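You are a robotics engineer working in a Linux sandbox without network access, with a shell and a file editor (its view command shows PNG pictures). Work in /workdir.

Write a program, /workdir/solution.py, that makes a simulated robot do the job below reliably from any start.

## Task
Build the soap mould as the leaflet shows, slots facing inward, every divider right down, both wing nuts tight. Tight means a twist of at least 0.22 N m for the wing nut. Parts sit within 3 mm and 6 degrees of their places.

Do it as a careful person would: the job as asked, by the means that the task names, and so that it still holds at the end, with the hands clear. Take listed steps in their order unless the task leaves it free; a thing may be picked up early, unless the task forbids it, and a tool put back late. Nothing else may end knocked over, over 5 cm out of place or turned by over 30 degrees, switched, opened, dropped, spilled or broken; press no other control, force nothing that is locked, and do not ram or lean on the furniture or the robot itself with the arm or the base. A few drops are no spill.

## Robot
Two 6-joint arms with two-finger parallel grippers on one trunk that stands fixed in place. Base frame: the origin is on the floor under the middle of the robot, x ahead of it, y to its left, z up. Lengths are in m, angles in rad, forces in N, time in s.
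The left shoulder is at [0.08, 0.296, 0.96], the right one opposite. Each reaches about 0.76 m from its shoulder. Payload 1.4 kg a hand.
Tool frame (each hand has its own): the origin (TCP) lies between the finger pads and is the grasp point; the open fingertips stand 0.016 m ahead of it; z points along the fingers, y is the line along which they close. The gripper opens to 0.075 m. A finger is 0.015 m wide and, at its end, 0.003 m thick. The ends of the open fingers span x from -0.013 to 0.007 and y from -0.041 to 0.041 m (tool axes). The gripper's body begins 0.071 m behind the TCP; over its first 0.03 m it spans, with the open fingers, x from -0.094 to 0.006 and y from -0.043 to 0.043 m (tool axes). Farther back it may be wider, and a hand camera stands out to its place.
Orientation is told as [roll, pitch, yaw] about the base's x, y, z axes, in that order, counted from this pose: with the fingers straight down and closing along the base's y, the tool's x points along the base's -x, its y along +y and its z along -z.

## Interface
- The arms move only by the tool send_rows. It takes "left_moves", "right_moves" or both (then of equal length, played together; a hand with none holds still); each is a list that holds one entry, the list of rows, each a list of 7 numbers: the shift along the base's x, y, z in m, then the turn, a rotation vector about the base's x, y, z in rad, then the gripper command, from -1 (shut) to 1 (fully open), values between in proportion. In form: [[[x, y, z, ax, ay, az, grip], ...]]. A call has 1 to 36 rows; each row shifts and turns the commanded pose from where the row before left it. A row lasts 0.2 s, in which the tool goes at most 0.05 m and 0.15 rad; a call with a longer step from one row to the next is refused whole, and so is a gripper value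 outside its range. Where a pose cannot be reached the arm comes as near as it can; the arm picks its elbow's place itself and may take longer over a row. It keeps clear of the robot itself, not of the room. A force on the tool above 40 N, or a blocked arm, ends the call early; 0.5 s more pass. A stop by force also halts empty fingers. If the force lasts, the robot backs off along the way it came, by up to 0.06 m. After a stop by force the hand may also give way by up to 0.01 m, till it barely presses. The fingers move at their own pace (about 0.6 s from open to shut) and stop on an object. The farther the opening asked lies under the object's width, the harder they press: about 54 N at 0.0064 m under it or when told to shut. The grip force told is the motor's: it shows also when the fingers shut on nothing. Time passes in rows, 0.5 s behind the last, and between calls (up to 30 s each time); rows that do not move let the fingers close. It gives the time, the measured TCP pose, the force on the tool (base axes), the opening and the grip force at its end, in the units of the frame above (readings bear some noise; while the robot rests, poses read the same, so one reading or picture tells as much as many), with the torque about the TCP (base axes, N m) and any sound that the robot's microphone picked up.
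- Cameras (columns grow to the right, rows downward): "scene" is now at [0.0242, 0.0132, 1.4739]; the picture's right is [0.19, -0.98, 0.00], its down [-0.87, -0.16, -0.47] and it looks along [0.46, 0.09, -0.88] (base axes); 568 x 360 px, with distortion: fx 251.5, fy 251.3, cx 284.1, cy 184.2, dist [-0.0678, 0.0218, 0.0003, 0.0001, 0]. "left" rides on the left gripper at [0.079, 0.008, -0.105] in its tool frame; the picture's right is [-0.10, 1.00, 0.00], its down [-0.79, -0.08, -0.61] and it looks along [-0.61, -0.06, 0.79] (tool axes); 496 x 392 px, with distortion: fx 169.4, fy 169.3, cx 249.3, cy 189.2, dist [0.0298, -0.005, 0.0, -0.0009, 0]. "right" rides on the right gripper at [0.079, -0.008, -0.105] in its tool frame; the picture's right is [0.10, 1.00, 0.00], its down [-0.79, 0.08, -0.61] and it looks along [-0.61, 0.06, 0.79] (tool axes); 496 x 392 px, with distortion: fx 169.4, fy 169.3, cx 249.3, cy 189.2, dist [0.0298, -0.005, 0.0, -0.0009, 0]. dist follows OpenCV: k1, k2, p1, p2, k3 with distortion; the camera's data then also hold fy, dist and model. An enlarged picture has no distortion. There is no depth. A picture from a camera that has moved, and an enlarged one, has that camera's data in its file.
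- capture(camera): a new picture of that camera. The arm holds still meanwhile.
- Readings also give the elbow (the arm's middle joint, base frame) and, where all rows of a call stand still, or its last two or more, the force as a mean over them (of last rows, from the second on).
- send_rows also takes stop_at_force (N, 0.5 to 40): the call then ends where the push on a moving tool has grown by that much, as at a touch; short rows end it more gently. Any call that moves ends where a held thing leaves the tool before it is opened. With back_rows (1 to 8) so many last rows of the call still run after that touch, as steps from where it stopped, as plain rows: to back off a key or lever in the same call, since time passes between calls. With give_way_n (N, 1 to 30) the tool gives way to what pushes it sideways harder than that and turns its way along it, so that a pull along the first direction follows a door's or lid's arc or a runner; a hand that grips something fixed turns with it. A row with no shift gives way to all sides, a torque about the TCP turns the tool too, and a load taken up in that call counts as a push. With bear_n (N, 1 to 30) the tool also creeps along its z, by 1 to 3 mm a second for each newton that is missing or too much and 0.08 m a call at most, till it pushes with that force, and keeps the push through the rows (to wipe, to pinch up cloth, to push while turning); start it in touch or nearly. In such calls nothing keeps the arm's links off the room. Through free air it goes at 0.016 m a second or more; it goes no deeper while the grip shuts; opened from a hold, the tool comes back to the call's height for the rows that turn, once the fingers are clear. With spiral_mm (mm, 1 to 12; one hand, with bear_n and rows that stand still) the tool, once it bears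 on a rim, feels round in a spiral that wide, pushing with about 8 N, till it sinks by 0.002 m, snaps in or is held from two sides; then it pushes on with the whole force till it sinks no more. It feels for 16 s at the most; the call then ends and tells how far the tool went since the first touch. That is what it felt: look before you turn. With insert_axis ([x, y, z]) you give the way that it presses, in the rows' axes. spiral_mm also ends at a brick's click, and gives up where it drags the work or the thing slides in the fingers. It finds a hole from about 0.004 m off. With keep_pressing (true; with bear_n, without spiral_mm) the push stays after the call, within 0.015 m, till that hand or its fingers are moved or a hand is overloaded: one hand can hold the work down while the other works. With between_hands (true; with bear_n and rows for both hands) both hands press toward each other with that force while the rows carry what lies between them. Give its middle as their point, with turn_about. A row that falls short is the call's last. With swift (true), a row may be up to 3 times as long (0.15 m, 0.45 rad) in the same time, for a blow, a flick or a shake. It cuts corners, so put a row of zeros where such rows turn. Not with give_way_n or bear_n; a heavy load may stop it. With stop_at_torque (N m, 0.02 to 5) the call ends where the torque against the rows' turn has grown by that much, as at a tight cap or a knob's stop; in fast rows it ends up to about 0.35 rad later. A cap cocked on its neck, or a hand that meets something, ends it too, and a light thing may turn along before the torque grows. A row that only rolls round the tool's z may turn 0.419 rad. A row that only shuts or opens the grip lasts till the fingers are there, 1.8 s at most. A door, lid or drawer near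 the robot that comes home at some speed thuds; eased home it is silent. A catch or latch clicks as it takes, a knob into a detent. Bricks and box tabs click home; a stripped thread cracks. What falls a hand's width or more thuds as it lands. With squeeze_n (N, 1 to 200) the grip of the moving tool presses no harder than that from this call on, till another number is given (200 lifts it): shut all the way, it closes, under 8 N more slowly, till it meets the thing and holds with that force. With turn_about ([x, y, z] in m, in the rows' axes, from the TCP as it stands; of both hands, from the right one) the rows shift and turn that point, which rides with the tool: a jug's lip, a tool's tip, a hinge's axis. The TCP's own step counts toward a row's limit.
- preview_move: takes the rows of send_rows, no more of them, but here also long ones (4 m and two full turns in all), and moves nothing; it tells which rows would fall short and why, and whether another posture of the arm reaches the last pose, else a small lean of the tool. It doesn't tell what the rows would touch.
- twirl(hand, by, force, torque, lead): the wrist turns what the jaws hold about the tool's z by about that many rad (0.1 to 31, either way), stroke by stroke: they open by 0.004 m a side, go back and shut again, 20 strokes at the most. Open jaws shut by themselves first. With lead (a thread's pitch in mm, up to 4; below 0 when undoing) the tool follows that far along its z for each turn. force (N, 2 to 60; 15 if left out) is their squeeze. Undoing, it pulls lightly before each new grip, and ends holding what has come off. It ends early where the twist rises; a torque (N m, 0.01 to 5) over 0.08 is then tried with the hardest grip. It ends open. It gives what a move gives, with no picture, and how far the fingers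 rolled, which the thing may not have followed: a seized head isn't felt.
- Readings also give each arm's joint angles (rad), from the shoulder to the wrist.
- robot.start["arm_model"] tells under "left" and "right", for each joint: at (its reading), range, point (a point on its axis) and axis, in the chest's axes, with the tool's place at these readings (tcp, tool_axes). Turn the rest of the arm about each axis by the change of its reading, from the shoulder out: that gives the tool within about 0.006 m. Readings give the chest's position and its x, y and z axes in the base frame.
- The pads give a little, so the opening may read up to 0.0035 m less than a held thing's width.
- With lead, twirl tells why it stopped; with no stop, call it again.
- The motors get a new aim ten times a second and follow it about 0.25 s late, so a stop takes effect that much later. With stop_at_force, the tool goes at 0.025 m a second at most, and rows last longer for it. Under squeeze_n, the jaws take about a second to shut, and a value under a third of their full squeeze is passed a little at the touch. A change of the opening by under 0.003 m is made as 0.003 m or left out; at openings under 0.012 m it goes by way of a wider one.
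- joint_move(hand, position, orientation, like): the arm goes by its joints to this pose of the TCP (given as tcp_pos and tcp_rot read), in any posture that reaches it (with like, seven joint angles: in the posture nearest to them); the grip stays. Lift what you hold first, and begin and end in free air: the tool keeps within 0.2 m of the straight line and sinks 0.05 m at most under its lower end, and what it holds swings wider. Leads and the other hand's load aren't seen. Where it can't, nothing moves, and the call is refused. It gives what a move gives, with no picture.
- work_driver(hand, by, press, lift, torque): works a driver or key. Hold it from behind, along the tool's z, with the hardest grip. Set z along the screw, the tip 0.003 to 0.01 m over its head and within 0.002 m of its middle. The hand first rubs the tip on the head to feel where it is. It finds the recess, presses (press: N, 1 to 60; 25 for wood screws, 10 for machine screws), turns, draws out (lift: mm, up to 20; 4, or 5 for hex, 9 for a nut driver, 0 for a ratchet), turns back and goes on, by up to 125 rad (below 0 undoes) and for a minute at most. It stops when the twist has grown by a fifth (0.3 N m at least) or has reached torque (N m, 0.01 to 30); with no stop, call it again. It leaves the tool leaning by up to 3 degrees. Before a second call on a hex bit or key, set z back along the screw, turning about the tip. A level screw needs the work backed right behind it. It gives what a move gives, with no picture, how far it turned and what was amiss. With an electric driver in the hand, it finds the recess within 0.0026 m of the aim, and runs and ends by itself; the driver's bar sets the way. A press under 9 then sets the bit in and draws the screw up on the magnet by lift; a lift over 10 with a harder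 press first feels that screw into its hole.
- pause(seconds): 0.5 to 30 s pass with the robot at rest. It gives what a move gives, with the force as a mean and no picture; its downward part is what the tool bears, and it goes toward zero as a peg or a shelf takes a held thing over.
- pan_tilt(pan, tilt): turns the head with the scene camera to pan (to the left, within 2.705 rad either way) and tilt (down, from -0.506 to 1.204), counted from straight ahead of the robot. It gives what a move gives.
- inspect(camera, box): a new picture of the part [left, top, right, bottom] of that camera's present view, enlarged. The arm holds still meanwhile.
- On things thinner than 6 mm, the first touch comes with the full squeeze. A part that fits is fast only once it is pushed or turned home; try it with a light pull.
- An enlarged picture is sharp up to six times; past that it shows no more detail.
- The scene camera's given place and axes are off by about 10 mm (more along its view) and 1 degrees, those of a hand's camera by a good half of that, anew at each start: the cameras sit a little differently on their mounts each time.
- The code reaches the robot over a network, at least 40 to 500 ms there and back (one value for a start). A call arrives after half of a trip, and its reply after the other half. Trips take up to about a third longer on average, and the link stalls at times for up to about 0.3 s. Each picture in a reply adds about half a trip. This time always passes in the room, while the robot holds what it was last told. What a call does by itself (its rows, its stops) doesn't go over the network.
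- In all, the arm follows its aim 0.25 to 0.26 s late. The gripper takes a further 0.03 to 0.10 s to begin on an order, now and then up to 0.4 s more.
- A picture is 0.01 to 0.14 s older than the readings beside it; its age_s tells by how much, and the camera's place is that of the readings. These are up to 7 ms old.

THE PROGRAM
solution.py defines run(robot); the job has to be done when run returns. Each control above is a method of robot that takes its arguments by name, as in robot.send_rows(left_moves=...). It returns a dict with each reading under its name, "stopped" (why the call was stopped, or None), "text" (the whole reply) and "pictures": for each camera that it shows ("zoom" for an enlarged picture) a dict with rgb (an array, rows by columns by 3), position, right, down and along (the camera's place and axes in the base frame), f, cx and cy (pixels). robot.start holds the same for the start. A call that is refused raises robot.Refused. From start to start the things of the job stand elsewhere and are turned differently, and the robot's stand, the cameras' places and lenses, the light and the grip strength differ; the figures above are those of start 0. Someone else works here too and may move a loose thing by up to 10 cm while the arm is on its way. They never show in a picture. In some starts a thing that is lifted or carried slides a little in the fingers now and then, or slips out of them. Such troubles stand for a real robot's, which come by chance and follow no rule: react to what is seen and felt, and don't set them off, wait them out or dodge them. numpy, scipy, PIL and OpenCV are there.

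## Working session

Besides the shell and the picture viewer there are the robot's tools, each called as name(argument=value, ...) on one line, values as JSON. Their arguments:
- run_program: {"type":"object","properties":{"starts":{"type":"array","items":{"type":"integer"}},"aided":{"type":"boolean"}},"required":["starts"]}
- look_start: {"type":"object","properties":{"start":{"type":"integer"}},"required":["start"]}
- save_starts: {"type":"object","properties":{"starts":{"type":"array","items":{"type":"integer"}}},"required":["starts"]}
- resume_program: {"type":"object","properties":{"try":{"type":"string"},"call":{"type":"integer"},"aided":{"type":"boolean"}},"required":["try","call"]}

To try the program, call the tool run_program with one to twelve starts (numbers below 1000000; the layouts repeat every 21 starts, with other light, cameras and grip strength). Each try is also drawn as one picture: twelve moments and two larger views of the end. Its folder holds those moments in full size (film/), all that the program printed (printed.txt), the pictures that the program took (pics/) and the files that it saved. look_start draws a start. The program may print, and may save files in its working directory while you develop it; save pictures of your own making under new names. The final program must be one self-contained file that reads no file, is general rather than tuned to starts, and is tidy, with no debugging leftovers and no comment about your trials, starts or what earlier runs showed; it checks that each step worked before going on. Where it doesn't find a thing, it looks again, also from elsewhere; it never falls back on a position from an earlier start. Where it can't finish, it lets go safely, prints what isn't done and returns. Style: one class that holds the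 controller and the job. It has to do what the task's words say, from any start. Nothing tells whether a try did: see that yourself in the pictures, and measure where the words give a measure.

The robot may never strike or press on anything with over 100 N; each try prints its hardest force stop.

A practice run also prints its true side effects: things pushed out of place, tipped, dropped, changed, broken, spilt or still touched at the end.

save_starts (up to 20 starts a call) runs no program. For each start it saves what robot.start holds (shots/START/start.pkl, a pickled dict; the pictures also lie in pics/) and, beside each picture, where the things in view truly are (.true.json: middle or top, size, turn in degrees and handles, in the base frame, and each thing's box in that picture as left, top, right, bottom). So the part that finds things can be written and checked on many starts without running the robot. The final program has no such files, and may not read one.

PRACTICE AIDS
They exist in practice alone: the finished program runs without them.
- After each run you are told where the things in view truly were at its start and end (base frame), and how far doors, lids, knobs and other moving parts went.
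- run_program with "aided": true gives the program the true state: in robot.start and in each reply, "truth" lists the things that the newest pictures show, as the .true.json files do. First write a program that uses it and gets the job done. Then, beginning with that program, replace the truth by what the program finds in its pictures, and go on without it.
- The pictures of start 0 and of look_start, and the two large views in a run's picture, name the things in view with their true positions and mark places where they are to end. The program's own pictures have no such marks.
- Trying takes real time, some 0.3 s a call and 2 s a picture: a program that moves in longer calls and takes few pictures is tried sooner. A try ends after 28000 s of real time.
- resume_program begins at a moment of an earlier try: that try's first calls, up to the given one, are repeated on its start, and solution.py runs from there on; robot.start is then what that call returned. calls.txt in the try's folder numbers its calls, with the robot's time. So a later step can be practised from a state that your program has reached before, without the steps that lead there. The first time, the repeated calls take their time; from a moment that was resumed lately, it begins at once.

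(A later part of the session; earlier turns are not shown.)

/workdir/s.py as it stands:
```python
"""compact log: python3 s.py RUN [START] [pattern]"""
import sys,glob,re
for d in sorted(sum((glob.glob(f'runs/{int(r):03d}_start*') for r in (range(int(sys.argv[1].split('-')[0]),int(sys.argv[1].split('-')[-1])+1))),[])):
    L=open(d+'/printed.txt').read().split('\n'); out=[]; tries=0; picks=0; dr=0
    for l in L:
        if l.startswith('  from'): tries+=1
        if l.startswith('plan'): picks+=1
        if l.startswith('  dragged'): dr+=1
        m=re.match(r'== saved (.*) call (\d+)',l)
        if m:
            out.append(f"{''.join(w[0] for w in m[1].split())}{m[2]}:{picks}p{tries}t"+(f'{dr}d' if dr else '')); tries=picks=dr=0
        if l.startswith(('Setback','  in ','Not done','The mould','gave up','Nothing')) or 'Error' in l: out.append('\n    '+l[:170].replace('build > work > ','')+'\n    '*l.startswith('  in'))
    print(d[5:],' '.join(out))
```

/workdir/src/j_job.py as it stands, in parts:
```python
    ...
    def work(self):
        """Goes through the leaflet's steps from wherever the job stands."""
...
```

run_program(starts=[4,10,11,12,14,15,16,18], aided=true)

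```text
start 4: the program ran to its end; ended at 2422 s after 1131 calls; force stops 0; side effects: none; picture: runs/046_start4/film.png
truly, at the start (base frame, m): mould base middle [0.581, 0.177, 0.784], turned 94.0 degrees; long mould side middle [0.386, 0.482, 0.764], turned 93.0 degrees; short mould end middle [0.428, 0.183, 0.76], turned 106.0 degrees; clamp bar middle [0.423, -0.092, 0.748], turned 175.0 degrees; long mould side middle [0.457, 0.382, 0.764], turned 84.0 degrees; short mould end middle [0.554, 0.383, 0.76], turned 59.0 degrees; clamp bar middle [0.712, 0.425, 0.748], turned -31.0 degrees; long divider middle [0.58, -0.146, 0.764], turned -74.0 degrees; cross divider middle [0.482, -0.174, 0.773], turned -74.0 degrees; cross divider middle [0.515, -0.164, 0.773], turned -74.0 degrees; cross divider middle [0.547, -0.155, 0.773], turned -74.0 degrees; wing nut middle [0.44, 0.034, 0.747], turned 110.0 degrees; wing nut middle [0.33, -0.118, 0.747], turned 136.0 degrees; divider block middle [0.531, -0.16, 0.747], turned -74.0 degrees
truly, at the end (base frame, m): mould base middle [0.355, 0.088, 0.784], turned 88.0 degrees; long mould side middle [0.408, 0.086, 0.778], turned 88.0 degrees; short mould end middle [0.358, 0.18, 0.782], turned 178.0 degrees; clamp bar middle [0.351, -0.023, 0.804], turned 88.0 degrees; long mould side middle [0.301, 0.089, 0.778], turned -92.0 degrees; short mould end middle [0.352, -0.004, 0.782], turned -2.0 degrees; clamp bar middle [0.358, 0.197, 0.804], turned -91.0 degrees; long divider middle [0.355, 0.088, 0.78], turned 88.0 degrees; cross divider middle [0.357, 0.132, 0.789], turned -2.0 degrees; cross divider middle [0.355, 0.088, 0.789], turned 178.0 degrees; cross divider middle [0.353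, 0.043, 0.789], turned -2.0 degrees; wing nut middle [0.358, 0.198, 0.822], turned 125.0 degrees; wing nut middle [0.351, -0.022, 0.822], turned -101.0 degrees; divider block middle [0.532, -0.16, 0.747], turned -73.0 degrees
 l NUT z4.5 0.00/31 1.00/11 0.00/0 0.00/0 0.00/0 0.00/19 0.00/5 0.00/0 0.97/134 0.83/116 0.00/0 0.66/114 0.00/0 shift [ 0.  -0.1  0.1] fix [ 0.  0. -0.]
  nut 0.0 [  0.2   0.2   1.4  -0.1  -0.  -88.6] [-0.4  0.2 -2.1  0.1  0.1 -0.1] width 0.0139
  twist -6 0.11 friction 0.07 lag 1.9
  twist -14 0.143 friction 0.07 lag 1.8
  twist -22 0.223 friction 0.07 lag 2.2
  twist -30 0.233 friction 0.07 lag 2.4
  twist -38 0.19 friction 0.07 lag 2.4
  twist -46 0.3 friction 0.07 lag 2.6
#255 look l BASE z1.8 0.62/211 0.00/0 1.00/8 0.88/34 0.12/34 1.00/95 0.80/135 1.00/38 1.00/196 0.88/27 0.00/0 0.10/26 0.00/0 0.17/19 shift [-0.6  1.3 -0.4] fix [ 0. -0. -0.] held [ 0.2 -0.   0.   0.   0.  -0. ]
  twist -54 0.383 friction 0.07 lag 3.0
#256 look l BASE z1.9 0.55/168 1.00/6 0.94/31 0.00/33 0.46/42 0.96/59 0.80/87 0.00/0 1.00/200 0.82/33 0.00/0 0.27/41 0.00/0 0.14/15 shift [ 0.5  0.7 -0. ] fix [ 0. -0. -0.] held [-0.3 -0.2  0.   0.   0.  -0. ]
== saved wing nut call 1130 t 2417.5
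The mould is built.

start 10: the program ran to its end; ended at 849 s after 634 calls; force stops 0; side effects: mould bar on the floor; picture: runs/046_start10/film.png
truly, at the start (base frame, m): mould base middle [0.465, -0.114, 0.784], turned -92.0 degrees; long mould side middle [0.467, 0.287, 0.764], turned -94.0 degrees; short mould end middle [0.691, 0.075, 0.76], turned -113.0 degrees; clamp bar middle [0.421, 0.14, 0.748], turned -175.0 degrees; long mould side middle [0.532, 0.237, 0.764], turned 95.0 degrees; short mould end middle [0.405, 0.301, 0.76], turned 65.0 degrees; clamp bar middle [0.685, 0.204, 0.748], turned 48.0 degrees; long divider middle [0.685, -0.37, 0.764], turned -96.0 degrees; cross divider middle [0.584, -0.359, 0.773], turned -96.0 degrees; cross divider middle [0.618, -0.363, 0.773], turned -96.0 degrees; cross divider middle [0.652, -0.366, 0.773], turned -96.0 degrees; wing nut middle [0.5, -0.374, 0.747], turned -165.0 degrees; wing nut middle [0.514, -0.502, 0.747], turned 151.0 degrees
truly, at the end (base frame, m): mould base middle [0.465, -0.114, 0.784], turned -92.0 degrees; long mould side middle [0.467, 0.287, 0.764], turned -94.0 degrees; short mould end middle [0.691, 0.075, 0.76], turned -113.0 degrees; long mould side middle [0.393, 0.539, 0.764], turned 151.0 degrees; short mould end middle [0.405, 0.301, 0.76], turned 65.0 degrees; clamp bar middle [0.685, 0.204, 0.748], turned 48.0 degrees; long divider middle [0.685, -0.37, 0.764], turned -96.0 degrees; cross divider middle [0.584, -0.359, 0.773], turned -96.0 degrees; cross divider middle [0.618, -0.363, 0.773], turned -96.0 degrees; cross divider middle [0.652, -0.366, 0.773], turned -96.0 degrees; wing nut middle [0.5, -0.374, 0.747], turned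 -165.0 degrees; wing nut middle [0.514, -0.502, 0.747], turned 151.0 degrees
hift [1.2 0.7 0.1] fix [0.5 0.  0. ]
  scores [ -7. -16. -25.]
#103 choose l BAR z3.1 0.00/75 shift [ 1.9  2.9 -0.3] fix [ 0.3 -0.  -0. ]
located clamp bar [0.39 0.3  0.29] [300. 444. 740.] 130
  scores [-57. -66. -76.]
#104 choose l BAR z2.7 0.00/23 shift [ 0.5 -2.7 12.2] fix [ 0.8  0.  -0. ]
  scores [-64. -69. -73.]
#105 choose l BAR z3.0 0.00/25 shift [-4.3 -8.8 14.6] fix [-0.1  0.  -0. ]
  scores [-63. -68. -68.]
#106 choose l BAR z2.1 0.00/44 shift [-2.8  7.3  1.8] fix [ 0. -0. -0.]
located clamp bar [0.42 0.25 0.26] [300. 440. 740.] -50
  scores [-66. -78. -81.]
#107 choose l BAR z3.1 0.00/24 shift [-4.8  4.8  5.9] fix [-0.4 -0.  -0. ]
  scores [-66. -76. -80.]
#108 choose l BAR z3.3 0.00/21 shift [-1.7 -7.3 11.3] fix [ 0.3  0.  -0. ]
  scores [-65. -67. -76.]
#109 choose l BAR z2.5 0.00/39 shift [ 5.5 -2.5 -4.7] fix [-0.8  0.   0. ]
Setback: a clamp bar is nowhere to be seen.
  in build > work > recover > search_table call 634 t 848.7
== saved trouble call 634 t 848.7
gave up

start 11: the program ran to its end; ended at 1762 s after 894 calls; force stops 0; side effects: mould spine is still touched; picture: runs/046_start11/film.png
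truly, at the start (base frame, m): mould base middle [0.653, 0.064, 0.784], turned -85.0 degrees; long mould side middle [0.422, 0.389, 0.764], turned -79.0 degrees; short mould end middle [0.497, 0.231, 0.76], turned -5.0 degrees; clamp bar middle [0.399, 0.089, 0.748], turned -12.0 degrees; long mould side middle [0.547, 0.456, 0.764], turned 81.0 degrees; short mould end middle [0.474, 0.014, 0.76], turned 106.0 degrees; clamp bar middle [0.711, 0.338, 0.748], turned 164.0 degrees; long divider middle [0.558, -0.214, 0.764], turned -66.0 degrees; cross divider middle [0.464, -0.254, 0.773], turned -66.0 degrees; cross divider middle [0.495, -0.241, 0.773], turned -66.0 degrees; cross divider middle [0.526, -0.227, 0.773], turned -66.0 degrees; wing nut middle [0.397, -0.149, 0.747], turned -10.0 degrees; wing nut middle [0.4, -0.288, 0.747], turned 117.0 degrees; divider block middle [0.511, -0.234, 0.747], turned -66.0 degrees
truly, at the end (base frame, m): mould base middle [0.465, 0.0, 0.784], turned -95.0 degrees; long mould side middle [0.412, 0.005, 0.778], turned -95.0 degrees; short mould end middle [0.458, -0.091, 0.782], turned 175.0 degrees; clamp bar middle [0.447, -0.426, 0.748], turned 179.0 degrees; long mould side middle [0.518, -0.004, 0.778], turned 85.0 degrees; short mould end middle [0.472, 0.092, 0.782], turned 175.0 degrees; clamp bar middle [0.711, 0.338, 0.748], turned 164.0 degrees; long divider middle [0.466, -0.001, 0.819], turned 85.0 degrees; cross divider middle [0.465, -0.272, 0.773], turned -59.0 degrees; cross divider middle [0.494, -0.254, 0.773], turned -59.0 degrees; cross divider middle [0.523, -0.237, 0.773], turned -59.0 degrees; wing nut middle [0.4, -0.288, 0.747], turned 117.0 degrees; divider block middle [0.508, -0.245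, 0.747], turned -58.0 degrees
.  -0.1]
  at [ 2.3 -0.6 39.7  0.  -0.4 -0.4] [-1.3 -0.7  3.5]
#222 look r BASE z6.1 0.00/114 1.00/241 0.99/194 0.85/149 1.00/26 0.97/135 shift [-0.2  0.3  0.1] fix [ 0.5 -0.  -0.1] held [-0.1 -0.1 -0.1  0.   0.   0.1]
  from [ 1.3 -0.9 40.7  0.  -0.3 -0.2]
#223 side l SPINE z1.9 0.78/388 0.88/96 0.92/202 0.40/53 0.27/89 0.97/221 shift [0. 0. 0.] fix [0. 0. 0.]
   change [-0.7  0.2 -0.7 -0.1 -0.2  0. ]
  at [ 1.7  2.6 38.9  0.7 -0.7 -0.1] [1.1 0.8 4.3]
#224 look r BASE z6.0 0.00/104 1.00/233 0.99/193 0.90/153 1.00/25 0.97/137 shift [-0.3  0.2 -0. ] fix [-0.5 -0.1 -0. ] held [ 0.3 -0.2 -0.   0.2  0.  -0. ]
  from [ 1.  -1.8 39.5 -0.2 -0.3 -0.1]
#225 side l SPINE z1.9 0.75/382 0.91/98 0.91/196 0.38/48 0.27/86 0.99/215 shift [0. 0. 0.] fix [0. 0. 0.]
   change [ 0.9  0.2  0.3 -0.3 -0.6 -0. ]
  at [ 1.4  2.3 38.8  0.4 -0.8 -0.1] [0.9 1.5 3.6]
Setback: the long divider would not go in.
  in build > work > fit_in > insert > lower call 894 t 1760.9
== saved trouble call 894 t 1760.9
gave up

start 12: the program ran to its end; ended at 2110 s after 1038 calls; force stops 0; side effects: none; picture: runs/046_start12/film.png
truly, at the start (base frame, m): mould base middle [0.467, 0.055, 0.784], turned -74.0 degrees; long mould side middle [0.255, 0.232, 0.764], turned -97.0 degrees; short mould end middle [0.632, 0.437, 0.76], turned 88.0 degrees; clamp bar middle [0.312, -0.019, 0.748], turned -6.0 degrees; long mould side middle [0.507, 0.274, 0.764], turned -178.0 degrees; short mould end middle [0.49, 0.505, 0.76], turned -167.0 degrees; clamp bar middle [0.51, 0.37, 0.748], turned -125.0 degrees; long divider middle [0.408, -0.258, 0.764], turned -104.0 degrees; cross divider middle [0.309, -0.233, 0.773], turned -104.0 degrees;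 cross divider middle [0.342, -0.241, 0.773], turned -104.0 degrees; cross divider middle [0.375, -0.25, 0.773], turned -104.0 degrees; wing nut middle [0.324, -0.131, 0.747], turned 138.0 degrees; wing nut middle [0.262, -0.135, 0.747], turned -119.0 degrees; divider block middle [0.358, -0.245, 0.747], turned -104.0 degrees
truly, at the end (base frame, m): mould base middle [0.371, 0.018, 0.784], turned -85.0 degrees; long mould side middle [0.318, 0.013, 0.778], turned -85.0 degrees; short mould end middle [0.379, -0.074, 0.782], turned 5.0 degrees; clamp bar middle [0.38, -0.091, 0.804], turned -85.0 degrees; long mould side middle [0.424, 0.023, 0.778], turned 95.0 degrees; short mould end middle [0.364, 0.11, 0.782], turned -175.0 degrees; clamp bar middle [0.362, 0.128, 0.804], turned -85.0 degrees; long divider middle [0.372, 0.018, 0.78], turned -86.0 degrees; cross divider middle [0.368, 0.063, 0.789], turned -175.0 degrees; cross divider middle [0.372, 0.018, 0.789], turned -175.0 degrees; cross divider middle [0.375, -0.026, 0.789], turned -175.0 degrees; wing nut middle [0.362, 0.127, 0.822], turned 6.0 degrees; wing nut middle [0.38, -0.092, 0.822], turned -112.0 degrees; divider block middle [0.357, -0.245, 0.747], turned -105.0 degrees
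 74 0.09 friction 0.06 lag 1.7
  twist 66 0.123 friction 0.06 lag 1.7
  twist 58 0.17 friction 0.06 lag 2.2
  twist 50 0.257 friction 0.06 lag 2.5
#227 look r BASE z1.9 0.71/209 0.60/3 0.25/48 0.67/38 1.00/24 0.66/101 0.93/75 1.00/200 0.71/16 0.00/0 1.00/40 0.17/43 0.00/0 0.67/64 shift [ 0.6 -2.1 -0.5] fix [0. 0. 0.] held [-1.1  0.9 -0.  -0.3 -0.  -0.2]
  twist 42 0.223 friction 0.06 lag 2.1
  twist 34 0.193 friction 0.06 lag 2.4
  twist 26 0.34 friction 0.06 lag 3.0
#228 look r BASE z1.7 0.81/236 1.00/47 0.50/66 0.00/59 0.94/62 0.98/184 0.94/65 0.95/179 0.91/139 0.48/64 0.85/33 0.11/37 0.94/140 0.11/22 shift [-0. -0. -0.] fix [ 0.1  0.  -0. ] held [ 0.5 -0.4  0.   0.1 -0.   0. ]
  twist 18 0.467 friction 0.06 lag 3.5
#229 look r BASE z1.7 0.75/338 0.96/63 0.67/65 0.00/78 0.92/91 1.00/179 0.89/54 0.70/163 0.93/174 0.67/95 0.89/41 0.10/34 0.97/158 0.24/31 shift [-0.1 -0.  -0. ] fix [0. 0. 0.] held [-0.1 -0.2 -0.  -0.  -0.   0. ]
== saved wing nut call 1037 t 2107.3
The mould is built.

start 14: the program ran to its end; ended at 2166 s after 1007 calls; force stops 0; side effects: none; picture: runs/046_start14/film.png
truly, at the start (base frame, m): mould base middle [0.519, 0.111, 0.784], turned -85.0 degrees; long mould side middle [0.344, 0.405, 0.764], turned -115.0 degrees; short mould end middle [0.683, 0.183, 0.76], turned -90.0 degrees; clamp bar middle [0.347, 0.1, 0.748], turned 62.0 degrees; long mould side middle [0.46, 0.455, 0.764], turned 103.0 degrees; short mould end middle [0.539, 0.384, 0.76], turned 62.0 degrees; clamp bar middle [0.641, 0.468, 0.748], turned 91.0 degrees; long divider middle [0.57, -0.158, 0.764], turned -82.0 degrees; cross divider middle [0.469, -0.172, 0.773], turned -82.0 degrees; cross divider middle [0.502, -0.167, 0.773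], turned -82.0 degrees; cross divider middle [0.536, -0.163, 0.773], turned -82.0 degrees; wing nut middle [0.391, -0.064, 0.747], turned 106.0 degrees; wing nut middle [0.405, -0.209, 0.747], turned 142.0 degrees; divider block middle [0.519, -0.165, 0.747], turned -82.0 degrees
truly, at the end (base frame, m): mould base middle [0.351, 0.047, 0.784], turned -95.0 degrees; long mould side middle [0.404, 0.043, 0.778], turned 85.0 degrees; short mould end middle [0.359, 0.139, 0.782], turned 175.0 degrees; clamp bar middle [0.34, -0.063, 0.804], turned 85.0 degrees; long mould side middle [0.298, 0.052, 0.778], turned -95.0 degrees; short mould end middle [0.343, -0.044, 0.782], turned -5.0 degrees; clamp bar middle [0.361, 0.156, 0.804], turned 85.0 degrees; long divider middle [0.352, 0.047, 0.78], turned -95.0 degrees; cross divider middle [0.355, 0.092, 0.789], turned 175.0 degrees; cross divider middle [0.352, 0.047, 0.789], turned -5.0 degrees; cross divider middle [0.347, 0.003, 0.789], turned -5.0 degrees; wing nut middle [0.341, -0.062, 0.822], turned -108.0 degrees; wing nut middle [0.361, 0.157, 0.822], turned 98.0 degrees; divider block middle [0.519, -0.165, 0.747], turned -81.0 degrees
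k l NUT z4.4 0.00/32 1.00/13 0.00/0 0.00/0 0.00/0 1.00/11 0.00/1 0.00/0 0.94/120 0.00/0 0.85/110 0.00/0 0.56/115 shift [-0.8  0.2 -0.1] fix [ 0.  0. -0.]
  nut 0.0 [  0.    0.2   1.3  -0.1  -0.1 -86.8] [-0.5  0.5 -1.6  0.   0.2 -0.1] width 0.0138
  twist -26 0.103 friction 0.06 lag 1.6
  twist -34 0.153 friction 0.06 lag 2.1
  twist -42 0.24 friction 0.06 lag 2.2
  twist -50 0.293 friction 0.06 lag 2.5
#224 look l BASE z1.9 0.45/101 1.00/4 0.00/0 0.00/31 0.42/32 1.00/52 0.63/72 0.00/0 1.00/195 0.00/0 0.90/30 0.00/0 0.27/36 0.32/41 shift [ 0.  -0.9 -0.7] fix [ 0. -0.  0.] held [ 0.4 -1.3  0.   0.4 -0.  -0.2]
  twist -58 0.22 friction 0.06 lag 2.3
  twist -66 0.223 friction 0.06 lag 2.4
  twist -74 0.253 friction 0.06 lag 2.6
#225 look l BASE z1.8 0.75/203 0.67/7 0.00/0 0.00/36 0.50/37 0.76/81 0.89/53 0.00/0 1.00/200 0.00/0 0.89/38 0.00/0 0.03/33 0.00/8 shift [-8.3 -1.8 -4.7] fix [ 0. -0. -0.] held [ 0.3 -0.3  0.   0.1 -0.   0.1]
== saved wing nut call 1006 t 2161.4
The mould is built.

start 15: the program ran to its end; ended at 2410 s after 1105 calls; force stops 0; side effects: none; picture: runs/046_start15/film.png
truly, at the start (base frame, m): mould base middle [0.549, -0.061, 0.784], turned 63.0 degrees; long mould side middle [0.336, 0.362, 0.764], turned -105.0 degrees; short mould end middle [0.342, 0.133, 0.76], turned -170.0 degrees; clamp bar middle [0.366, -0.023, 0.748], turned -26.0 degrees; long mould side middle [0.42, 0.326, 0.764], turned 96.0 degrees; short mould end middle [0.575, 0.177, 0.76], turned -161.0 degrees; clamp bar middle [0.531, 0.339, 0.748], turned 6.0 degrees; long divider middle [0.528, -0.362, 0.764], turned -95.0 degrees; cross divider middle [0.426, -0.353, 0.773], turned -95.0 degrees; cross divider middle [0.46, -0.356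, 0.773], turned -95.0 degrees; cross divider middle [0.494, -0.359, 0.773], turned -95.0 degrees; wing nut middle [0.338, -0.265, 0.747], turned 65.0 degrees; wing nut middle [0.359, -0.458, 0.747], turned 131.0 degrees; divider block middle [0.477, -0.358, 0.747], turned -95.0 degrees
truly, at the end (base frame, m): mould base middle [0.37, -0.012, 0.784], turned 89.0 degrees; long mould side middle [0.423, -0.013, 0.778], turned 89.0 degrees; short mould end middle [0.371, 0.08, 0.782], turned 179.0 degrees; clamp bar middle [0.368, -0.122, 0.804], turned -90.0 degrees; long mould side middle [0.316, -0.012, 0.778], turned -91.0 degrees; short mould end middle [0.368, -0.104, 0.782], turned -1.0 degrees; clamp bar middle [0.372, 0.097, 0.804], turned 90.0 degrees; long divider middle [0.37, -0.012, 0.78], turned 89.0 degrees; cross divider middle [0.37, 0.033, 0.789], turned -1.0 degrees; cross divider middle [0.37, -0.012, 0.789], turned 179.0 degrees; cross divider middle [0.369, -0.056, 0.789], turned 179.0 degrees; wing nut middle [0.368, -0.122, 0.822], turned -114.0 degrees; wing nut middle [0.372, 0.098, 0.822], turned 153.0 degrees; divider block middle [0.474, -0.357, 0.747], turned -94.0 degrees
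.00/27 1.00/14 0.00/0 0.00/0 0.00/0 1.00/24 0.00/0 0.00/0 0.94/123 0.82/98 0.00/0 0.00/0 0.61/103 shift [-0.8 -0.1 -0.2] fix [ 0.  0. -0.]
  nut 0.0 [  0.2  -0.2   0.9  -0.   -0.1 -89.2] [ 0.8 -0.  -1.4 -0.1  0.1  0.3] width 0.0139
  twist 39 0.127 friction 0.06 lag 1.9
  twist 31 0.13 friction 0.06 lag 1.9
  twist 23 0.143 friction 0.06 lag 2.1
  twist 15 0.233 friction 0.06 lag 2.5
  twist 7 0.243 friction 0.06 lag 2.2
#245 look l BASE z1.7 0.78/235 0.92/62 0.85/111 1.00/117 0.89/88 0.95/105 0.95/147 0.93/158 0.00/130 1.00/48 1.00/78 0.49/83 0.31/27 0.19/44 shift [-1.   1.  -0.6] fix [ 0.1 -0.  -0. ] held [-0.7 -0.3 -0.   0.1  0.   0. ]
  twist -1 0.157 friction 0.06 lag 2.1
  twist -9 0.353 friction 0.06 lag 3.1
#246 look l BASE z1.6 0.62/210 0.88/40 0.95/74 0.00/66 0.60/65 0.93/59 0.98/184 0.97/119 0.88/172 0.96/30 0.95/59 0.72/119 0.32/29 0.21/46 shift [ 0.6 -0.2  0. ] fix [-0.  0.  0.] held [-0.   0.2  0.  -0.1  0.  -0. ]
== saved wing nut call 1104 t 2406.6
The mould is built.

start 16: the program ran to its end; ended at 2072 s after 974 calls; force stops 0; side effects: none; picture: runs/046_start16/film.png
truly, at the start (base frame, m): mould base middle [0.61, 0.02, 0.784], turned -90.0 degrees; long mould side middle [0.45, 0.303, 0.764], turned 68.0 degrees; short mould end middle [0.706, 0.387, 0.76], turned 99.0 degrees; clamp bar middle [0.467, 0.076, 0.748], turned -160.0 degrees; long mould side middle [0.555, 0.378, 0.764], turned 82.0 degrees; short mould end middle [0.723, 0.175, 0.76], turned 102.0 degrees; clamp bar middle [0.646, 0.31, 0.748], turned -174.0 degrees; long divider middle [0.552, -0.234, 0.764], turned -61.0 degrees; cross divider middle [0.463, -0.283, 0.773], turned -61.0 degrees; cross divider middle [0.493, -0.267, 0.773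], turned -61.0 degrees; cross divider middle [0.522, -0.25, 0.773], turned -61.0 degrees; wing nut middle [0.435, -0.101, 0.747], turned 163.0 degrees; wing nut middle [0.387, -0.283, 0.747], turned -32.0 degrees; divider block middle [0.508, -0.259, 0.747], turned -61.0 degrees
truly, at the end (base frame, m): mould base middle [0.463, 0.021, 0.784], turned -92.0 degrees; long mould side middle [0.41, 0.024, 0.778], turned -92.0 degrees; short mould end middle [0.466, 0.113, 0.782], turned 178.0 degrees; clamp bar middle [0.467, 0.132, 0.804], turned -92.0 degrees; long mould side middle [0.517, 0.02, 0.778], turned 88.0 degrees; short mould end middle [0.461, -0.071, 0.782], turned -2.0 degrees; clamp bar middle [0.46, -0.088, 0.804], turned 89.0 degrees; long divider middle [0.464, 0.022, 0.78], turned 88.0 degrees; cross divider middle [0.465, 0.066, 0.789], turned -2.0 degrees; cross divider middle [0.464, 0.021, 0.789], turned -2.0 degrees; cross divider middle [0.462, -0.023, 0.789], turned -2.0 degrees; wing nut middle [0.467, 0.131, 0.822], turned -171.0 degrees; wing nut middle [0.46, -0.089, 0.822], turned 51.0 degrees; divider block middle [0.504, -0.26, 0.747], turned -62.0 degrees
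n 0.07 lag 1.6
  twist 62 0.117 friction 0.07 lag 1.7
  twist 54 0.163 friction 0.07 lag 1.9
  twist 46 0.26 friction 0.07 lag 2.2
#211 look l BASE z1.6 0.95/158 0.86/73 0.92/98 0.94/116 0.87/114 0.91/94 0.91/159 0.94/93 0.50/2 0.50/6 0.97/84 0.33/40 0.00/0 0.56/83 shift [-3.4 -0.7 -0.5] fix [ 0.1 -0.  -0. ] held [-0.8  0.6 -0.1 -0.4  0.   0.2]
  twist 38 0.213 friction 0.07 lag 2.2
  twist 30 0.153 friction 0.07 lag 1.8
  twist 22 0.34 friction 0.07 lag 2.4
#212 look l BASE z1.7 1.00/221 0.97/81 0.88/117 0.81/109 0.90/116 0.95/127 0.98/146 0.86/123 0.96/121 0.97/106 0.92/78 0.35/18 0.09/29 0.13/31 shift [ 0.1  0.5 -0.1] fix [-0. -0. -0.] held [ 1.5  0.   0.  -0.   0.   0. ]
  twist 14 0.413 friction 0.07 lag 2.9
#213 look l BASE z1.6 0.97/243 1.00/82 0.82/115 0.49/94 0.89/103 0.94/151 1.00/140 0.69/111 0.96/146 0.95/124 0.89/81 0.48/30 0.46/92 0.15/45 shift [ 1.2  0.  -0.5] fix [ 0. -0. -0.] held [ 0.5 -0.4  0.   0.   0.  -0. ]
== saved wing nut call 973 t 2068.4
The mould is built.

start 18: the program ran to its end; ended at 2053 s after 1046 calls; force stops 0; side effects: none; picture: runs/046_start18/film.png
truly, at the start (base frame, m): mould base middle [0.45, 0.005, 0.784], turned -72.0 degrees; long mould side middle [0.241, 0.347, 0.764], turned -108.0 degrees; short mould end middle [0.283, 0.027, 0.76], turned 117.0 degrees; clamp bar middle [0.438, 0.214, 0.748], turned 90.0 degrees; long mould side middle [0.532, 0.401, 0.764], turned 84.0 degrees; short mould end middle [0.348, 0.487, 0.76], turned -119.0 degrees; clamp bar middle [0.373, 0.297, 0.748], turned 136.0 degrees; long divider middle [0.32, -0.295, 0.764], turned -110.0 degrees; cross divider middle [0.224, -0.26, 0.773], turned -110.0 degrees; cross divider middle [0.256, -0.272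, 0.773], turned -110.0 degrees; cross divider middle [0.288, -0.283, 0.773], turned -110.0 degrees; wing nut middle [0.271, -0.129, 0.747], turned 160.0 degrees; wing nut middle [0.267, -0.419, 0.747], turned -176.0 degrees; divider block middle [0.272, -0.278, 0.747], turned -110.0 degrees
truly, at the end (base frame, m): mould base middle [0.353, -0.013, 0.784], turned -99.0 degrees; long mould side middle [0.301, -0.005, 0.778], turned -99.0 degrees; short mould end middle [0.368, 0.078, 0.782], turned 171.0 degrees; clamp bar middle [0.336, -0.122, 0.804], turned 81.0 degrees; long mould side middle [0.406, -0.022, 0.778], turned 81.0 degrees; short mould end middle [0.339, -0.104, 0.782], turned -9.0 degrees; clamp bar middle [0.371, 0.095, 0.804], turned 82.0 degrees; long divider middle [0.353, -0.014, 0.78], turned -99.0 degrees; cross divider middle [0.361, 0.031, 0.789], turned 171.0 degrees; cross divider middle [0.354, -0.013, 0.789], turned 171.0 degrees; cross divider middle [0.346, -0.057, 0.789], turned 171.0 degrees; wing nut middle [0.371, 0.095, 0.822], turned -2.0 degrees; wing nut middle [0.335, -0.122, 0.822], turned -114.0 degrees; divider block middle [0.271, -0.277, 0.747], turned -110.0 degrees
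.00/18 0.00/0 0.98/140 0.00/0 0.88/107 0.00/0 0.59/107 shift [-0.4 -0.5 -0. ] fix [-0.  0.  0.]
  nut 0.0 [  0.1  -0.2   0.8   0.   -0.  -88.4] [ 0.1  0.3 -1.6 -0.1  0.   0.3] width 0.0136
  twist 71 0.047 friction 0.08 lag 2.2
  twist 63 0.113 friction 0.08 lag 1.9
  twist 55 0.17 friction 0.08 lag 2.4
  twist 47 0.19 friction 0.08 lag 2.6
  twist 39 0.203 friction 0.08 lag 2.3
  twist 31 0.15 friction 0.08 lag 2.1
  twist 23 0.293 friction 0.08 lag 3.1
#233 look l BASE z1.7 0.92/263 0.95/70 0.89/117 0.70/110 0.89/119 0.95/158 1.00/154 0.95/163 0.86/74 0.95/120 0.93/82 0.49/93 0.54/51 0.02/25 shift [-3.1  1.2 -0.7] fix [ 0.1 -0.  -0. ] held [ 0.1  0.1 -0.  -0.   0.   0.1]
  twist 15 0.42 friction 0.08 lag 3.4
#234 look l BASE z1.8 0.88/342 0.95/66 0.88/117 0.63/105 0.89/117 0.95/164 0.98/145 0.95/176 0.40/101 0.98/124 0.93/74 0.92/137 0.24/31 0.26/36 shift [ 0.4 -0.2  0.1] fix [ 0. -0. -0.] held [ 0.4  0.4  0.  -0.2 -0.   0.1]
== saved wing nut call 1045 t 2050.3
The mould is built.
```

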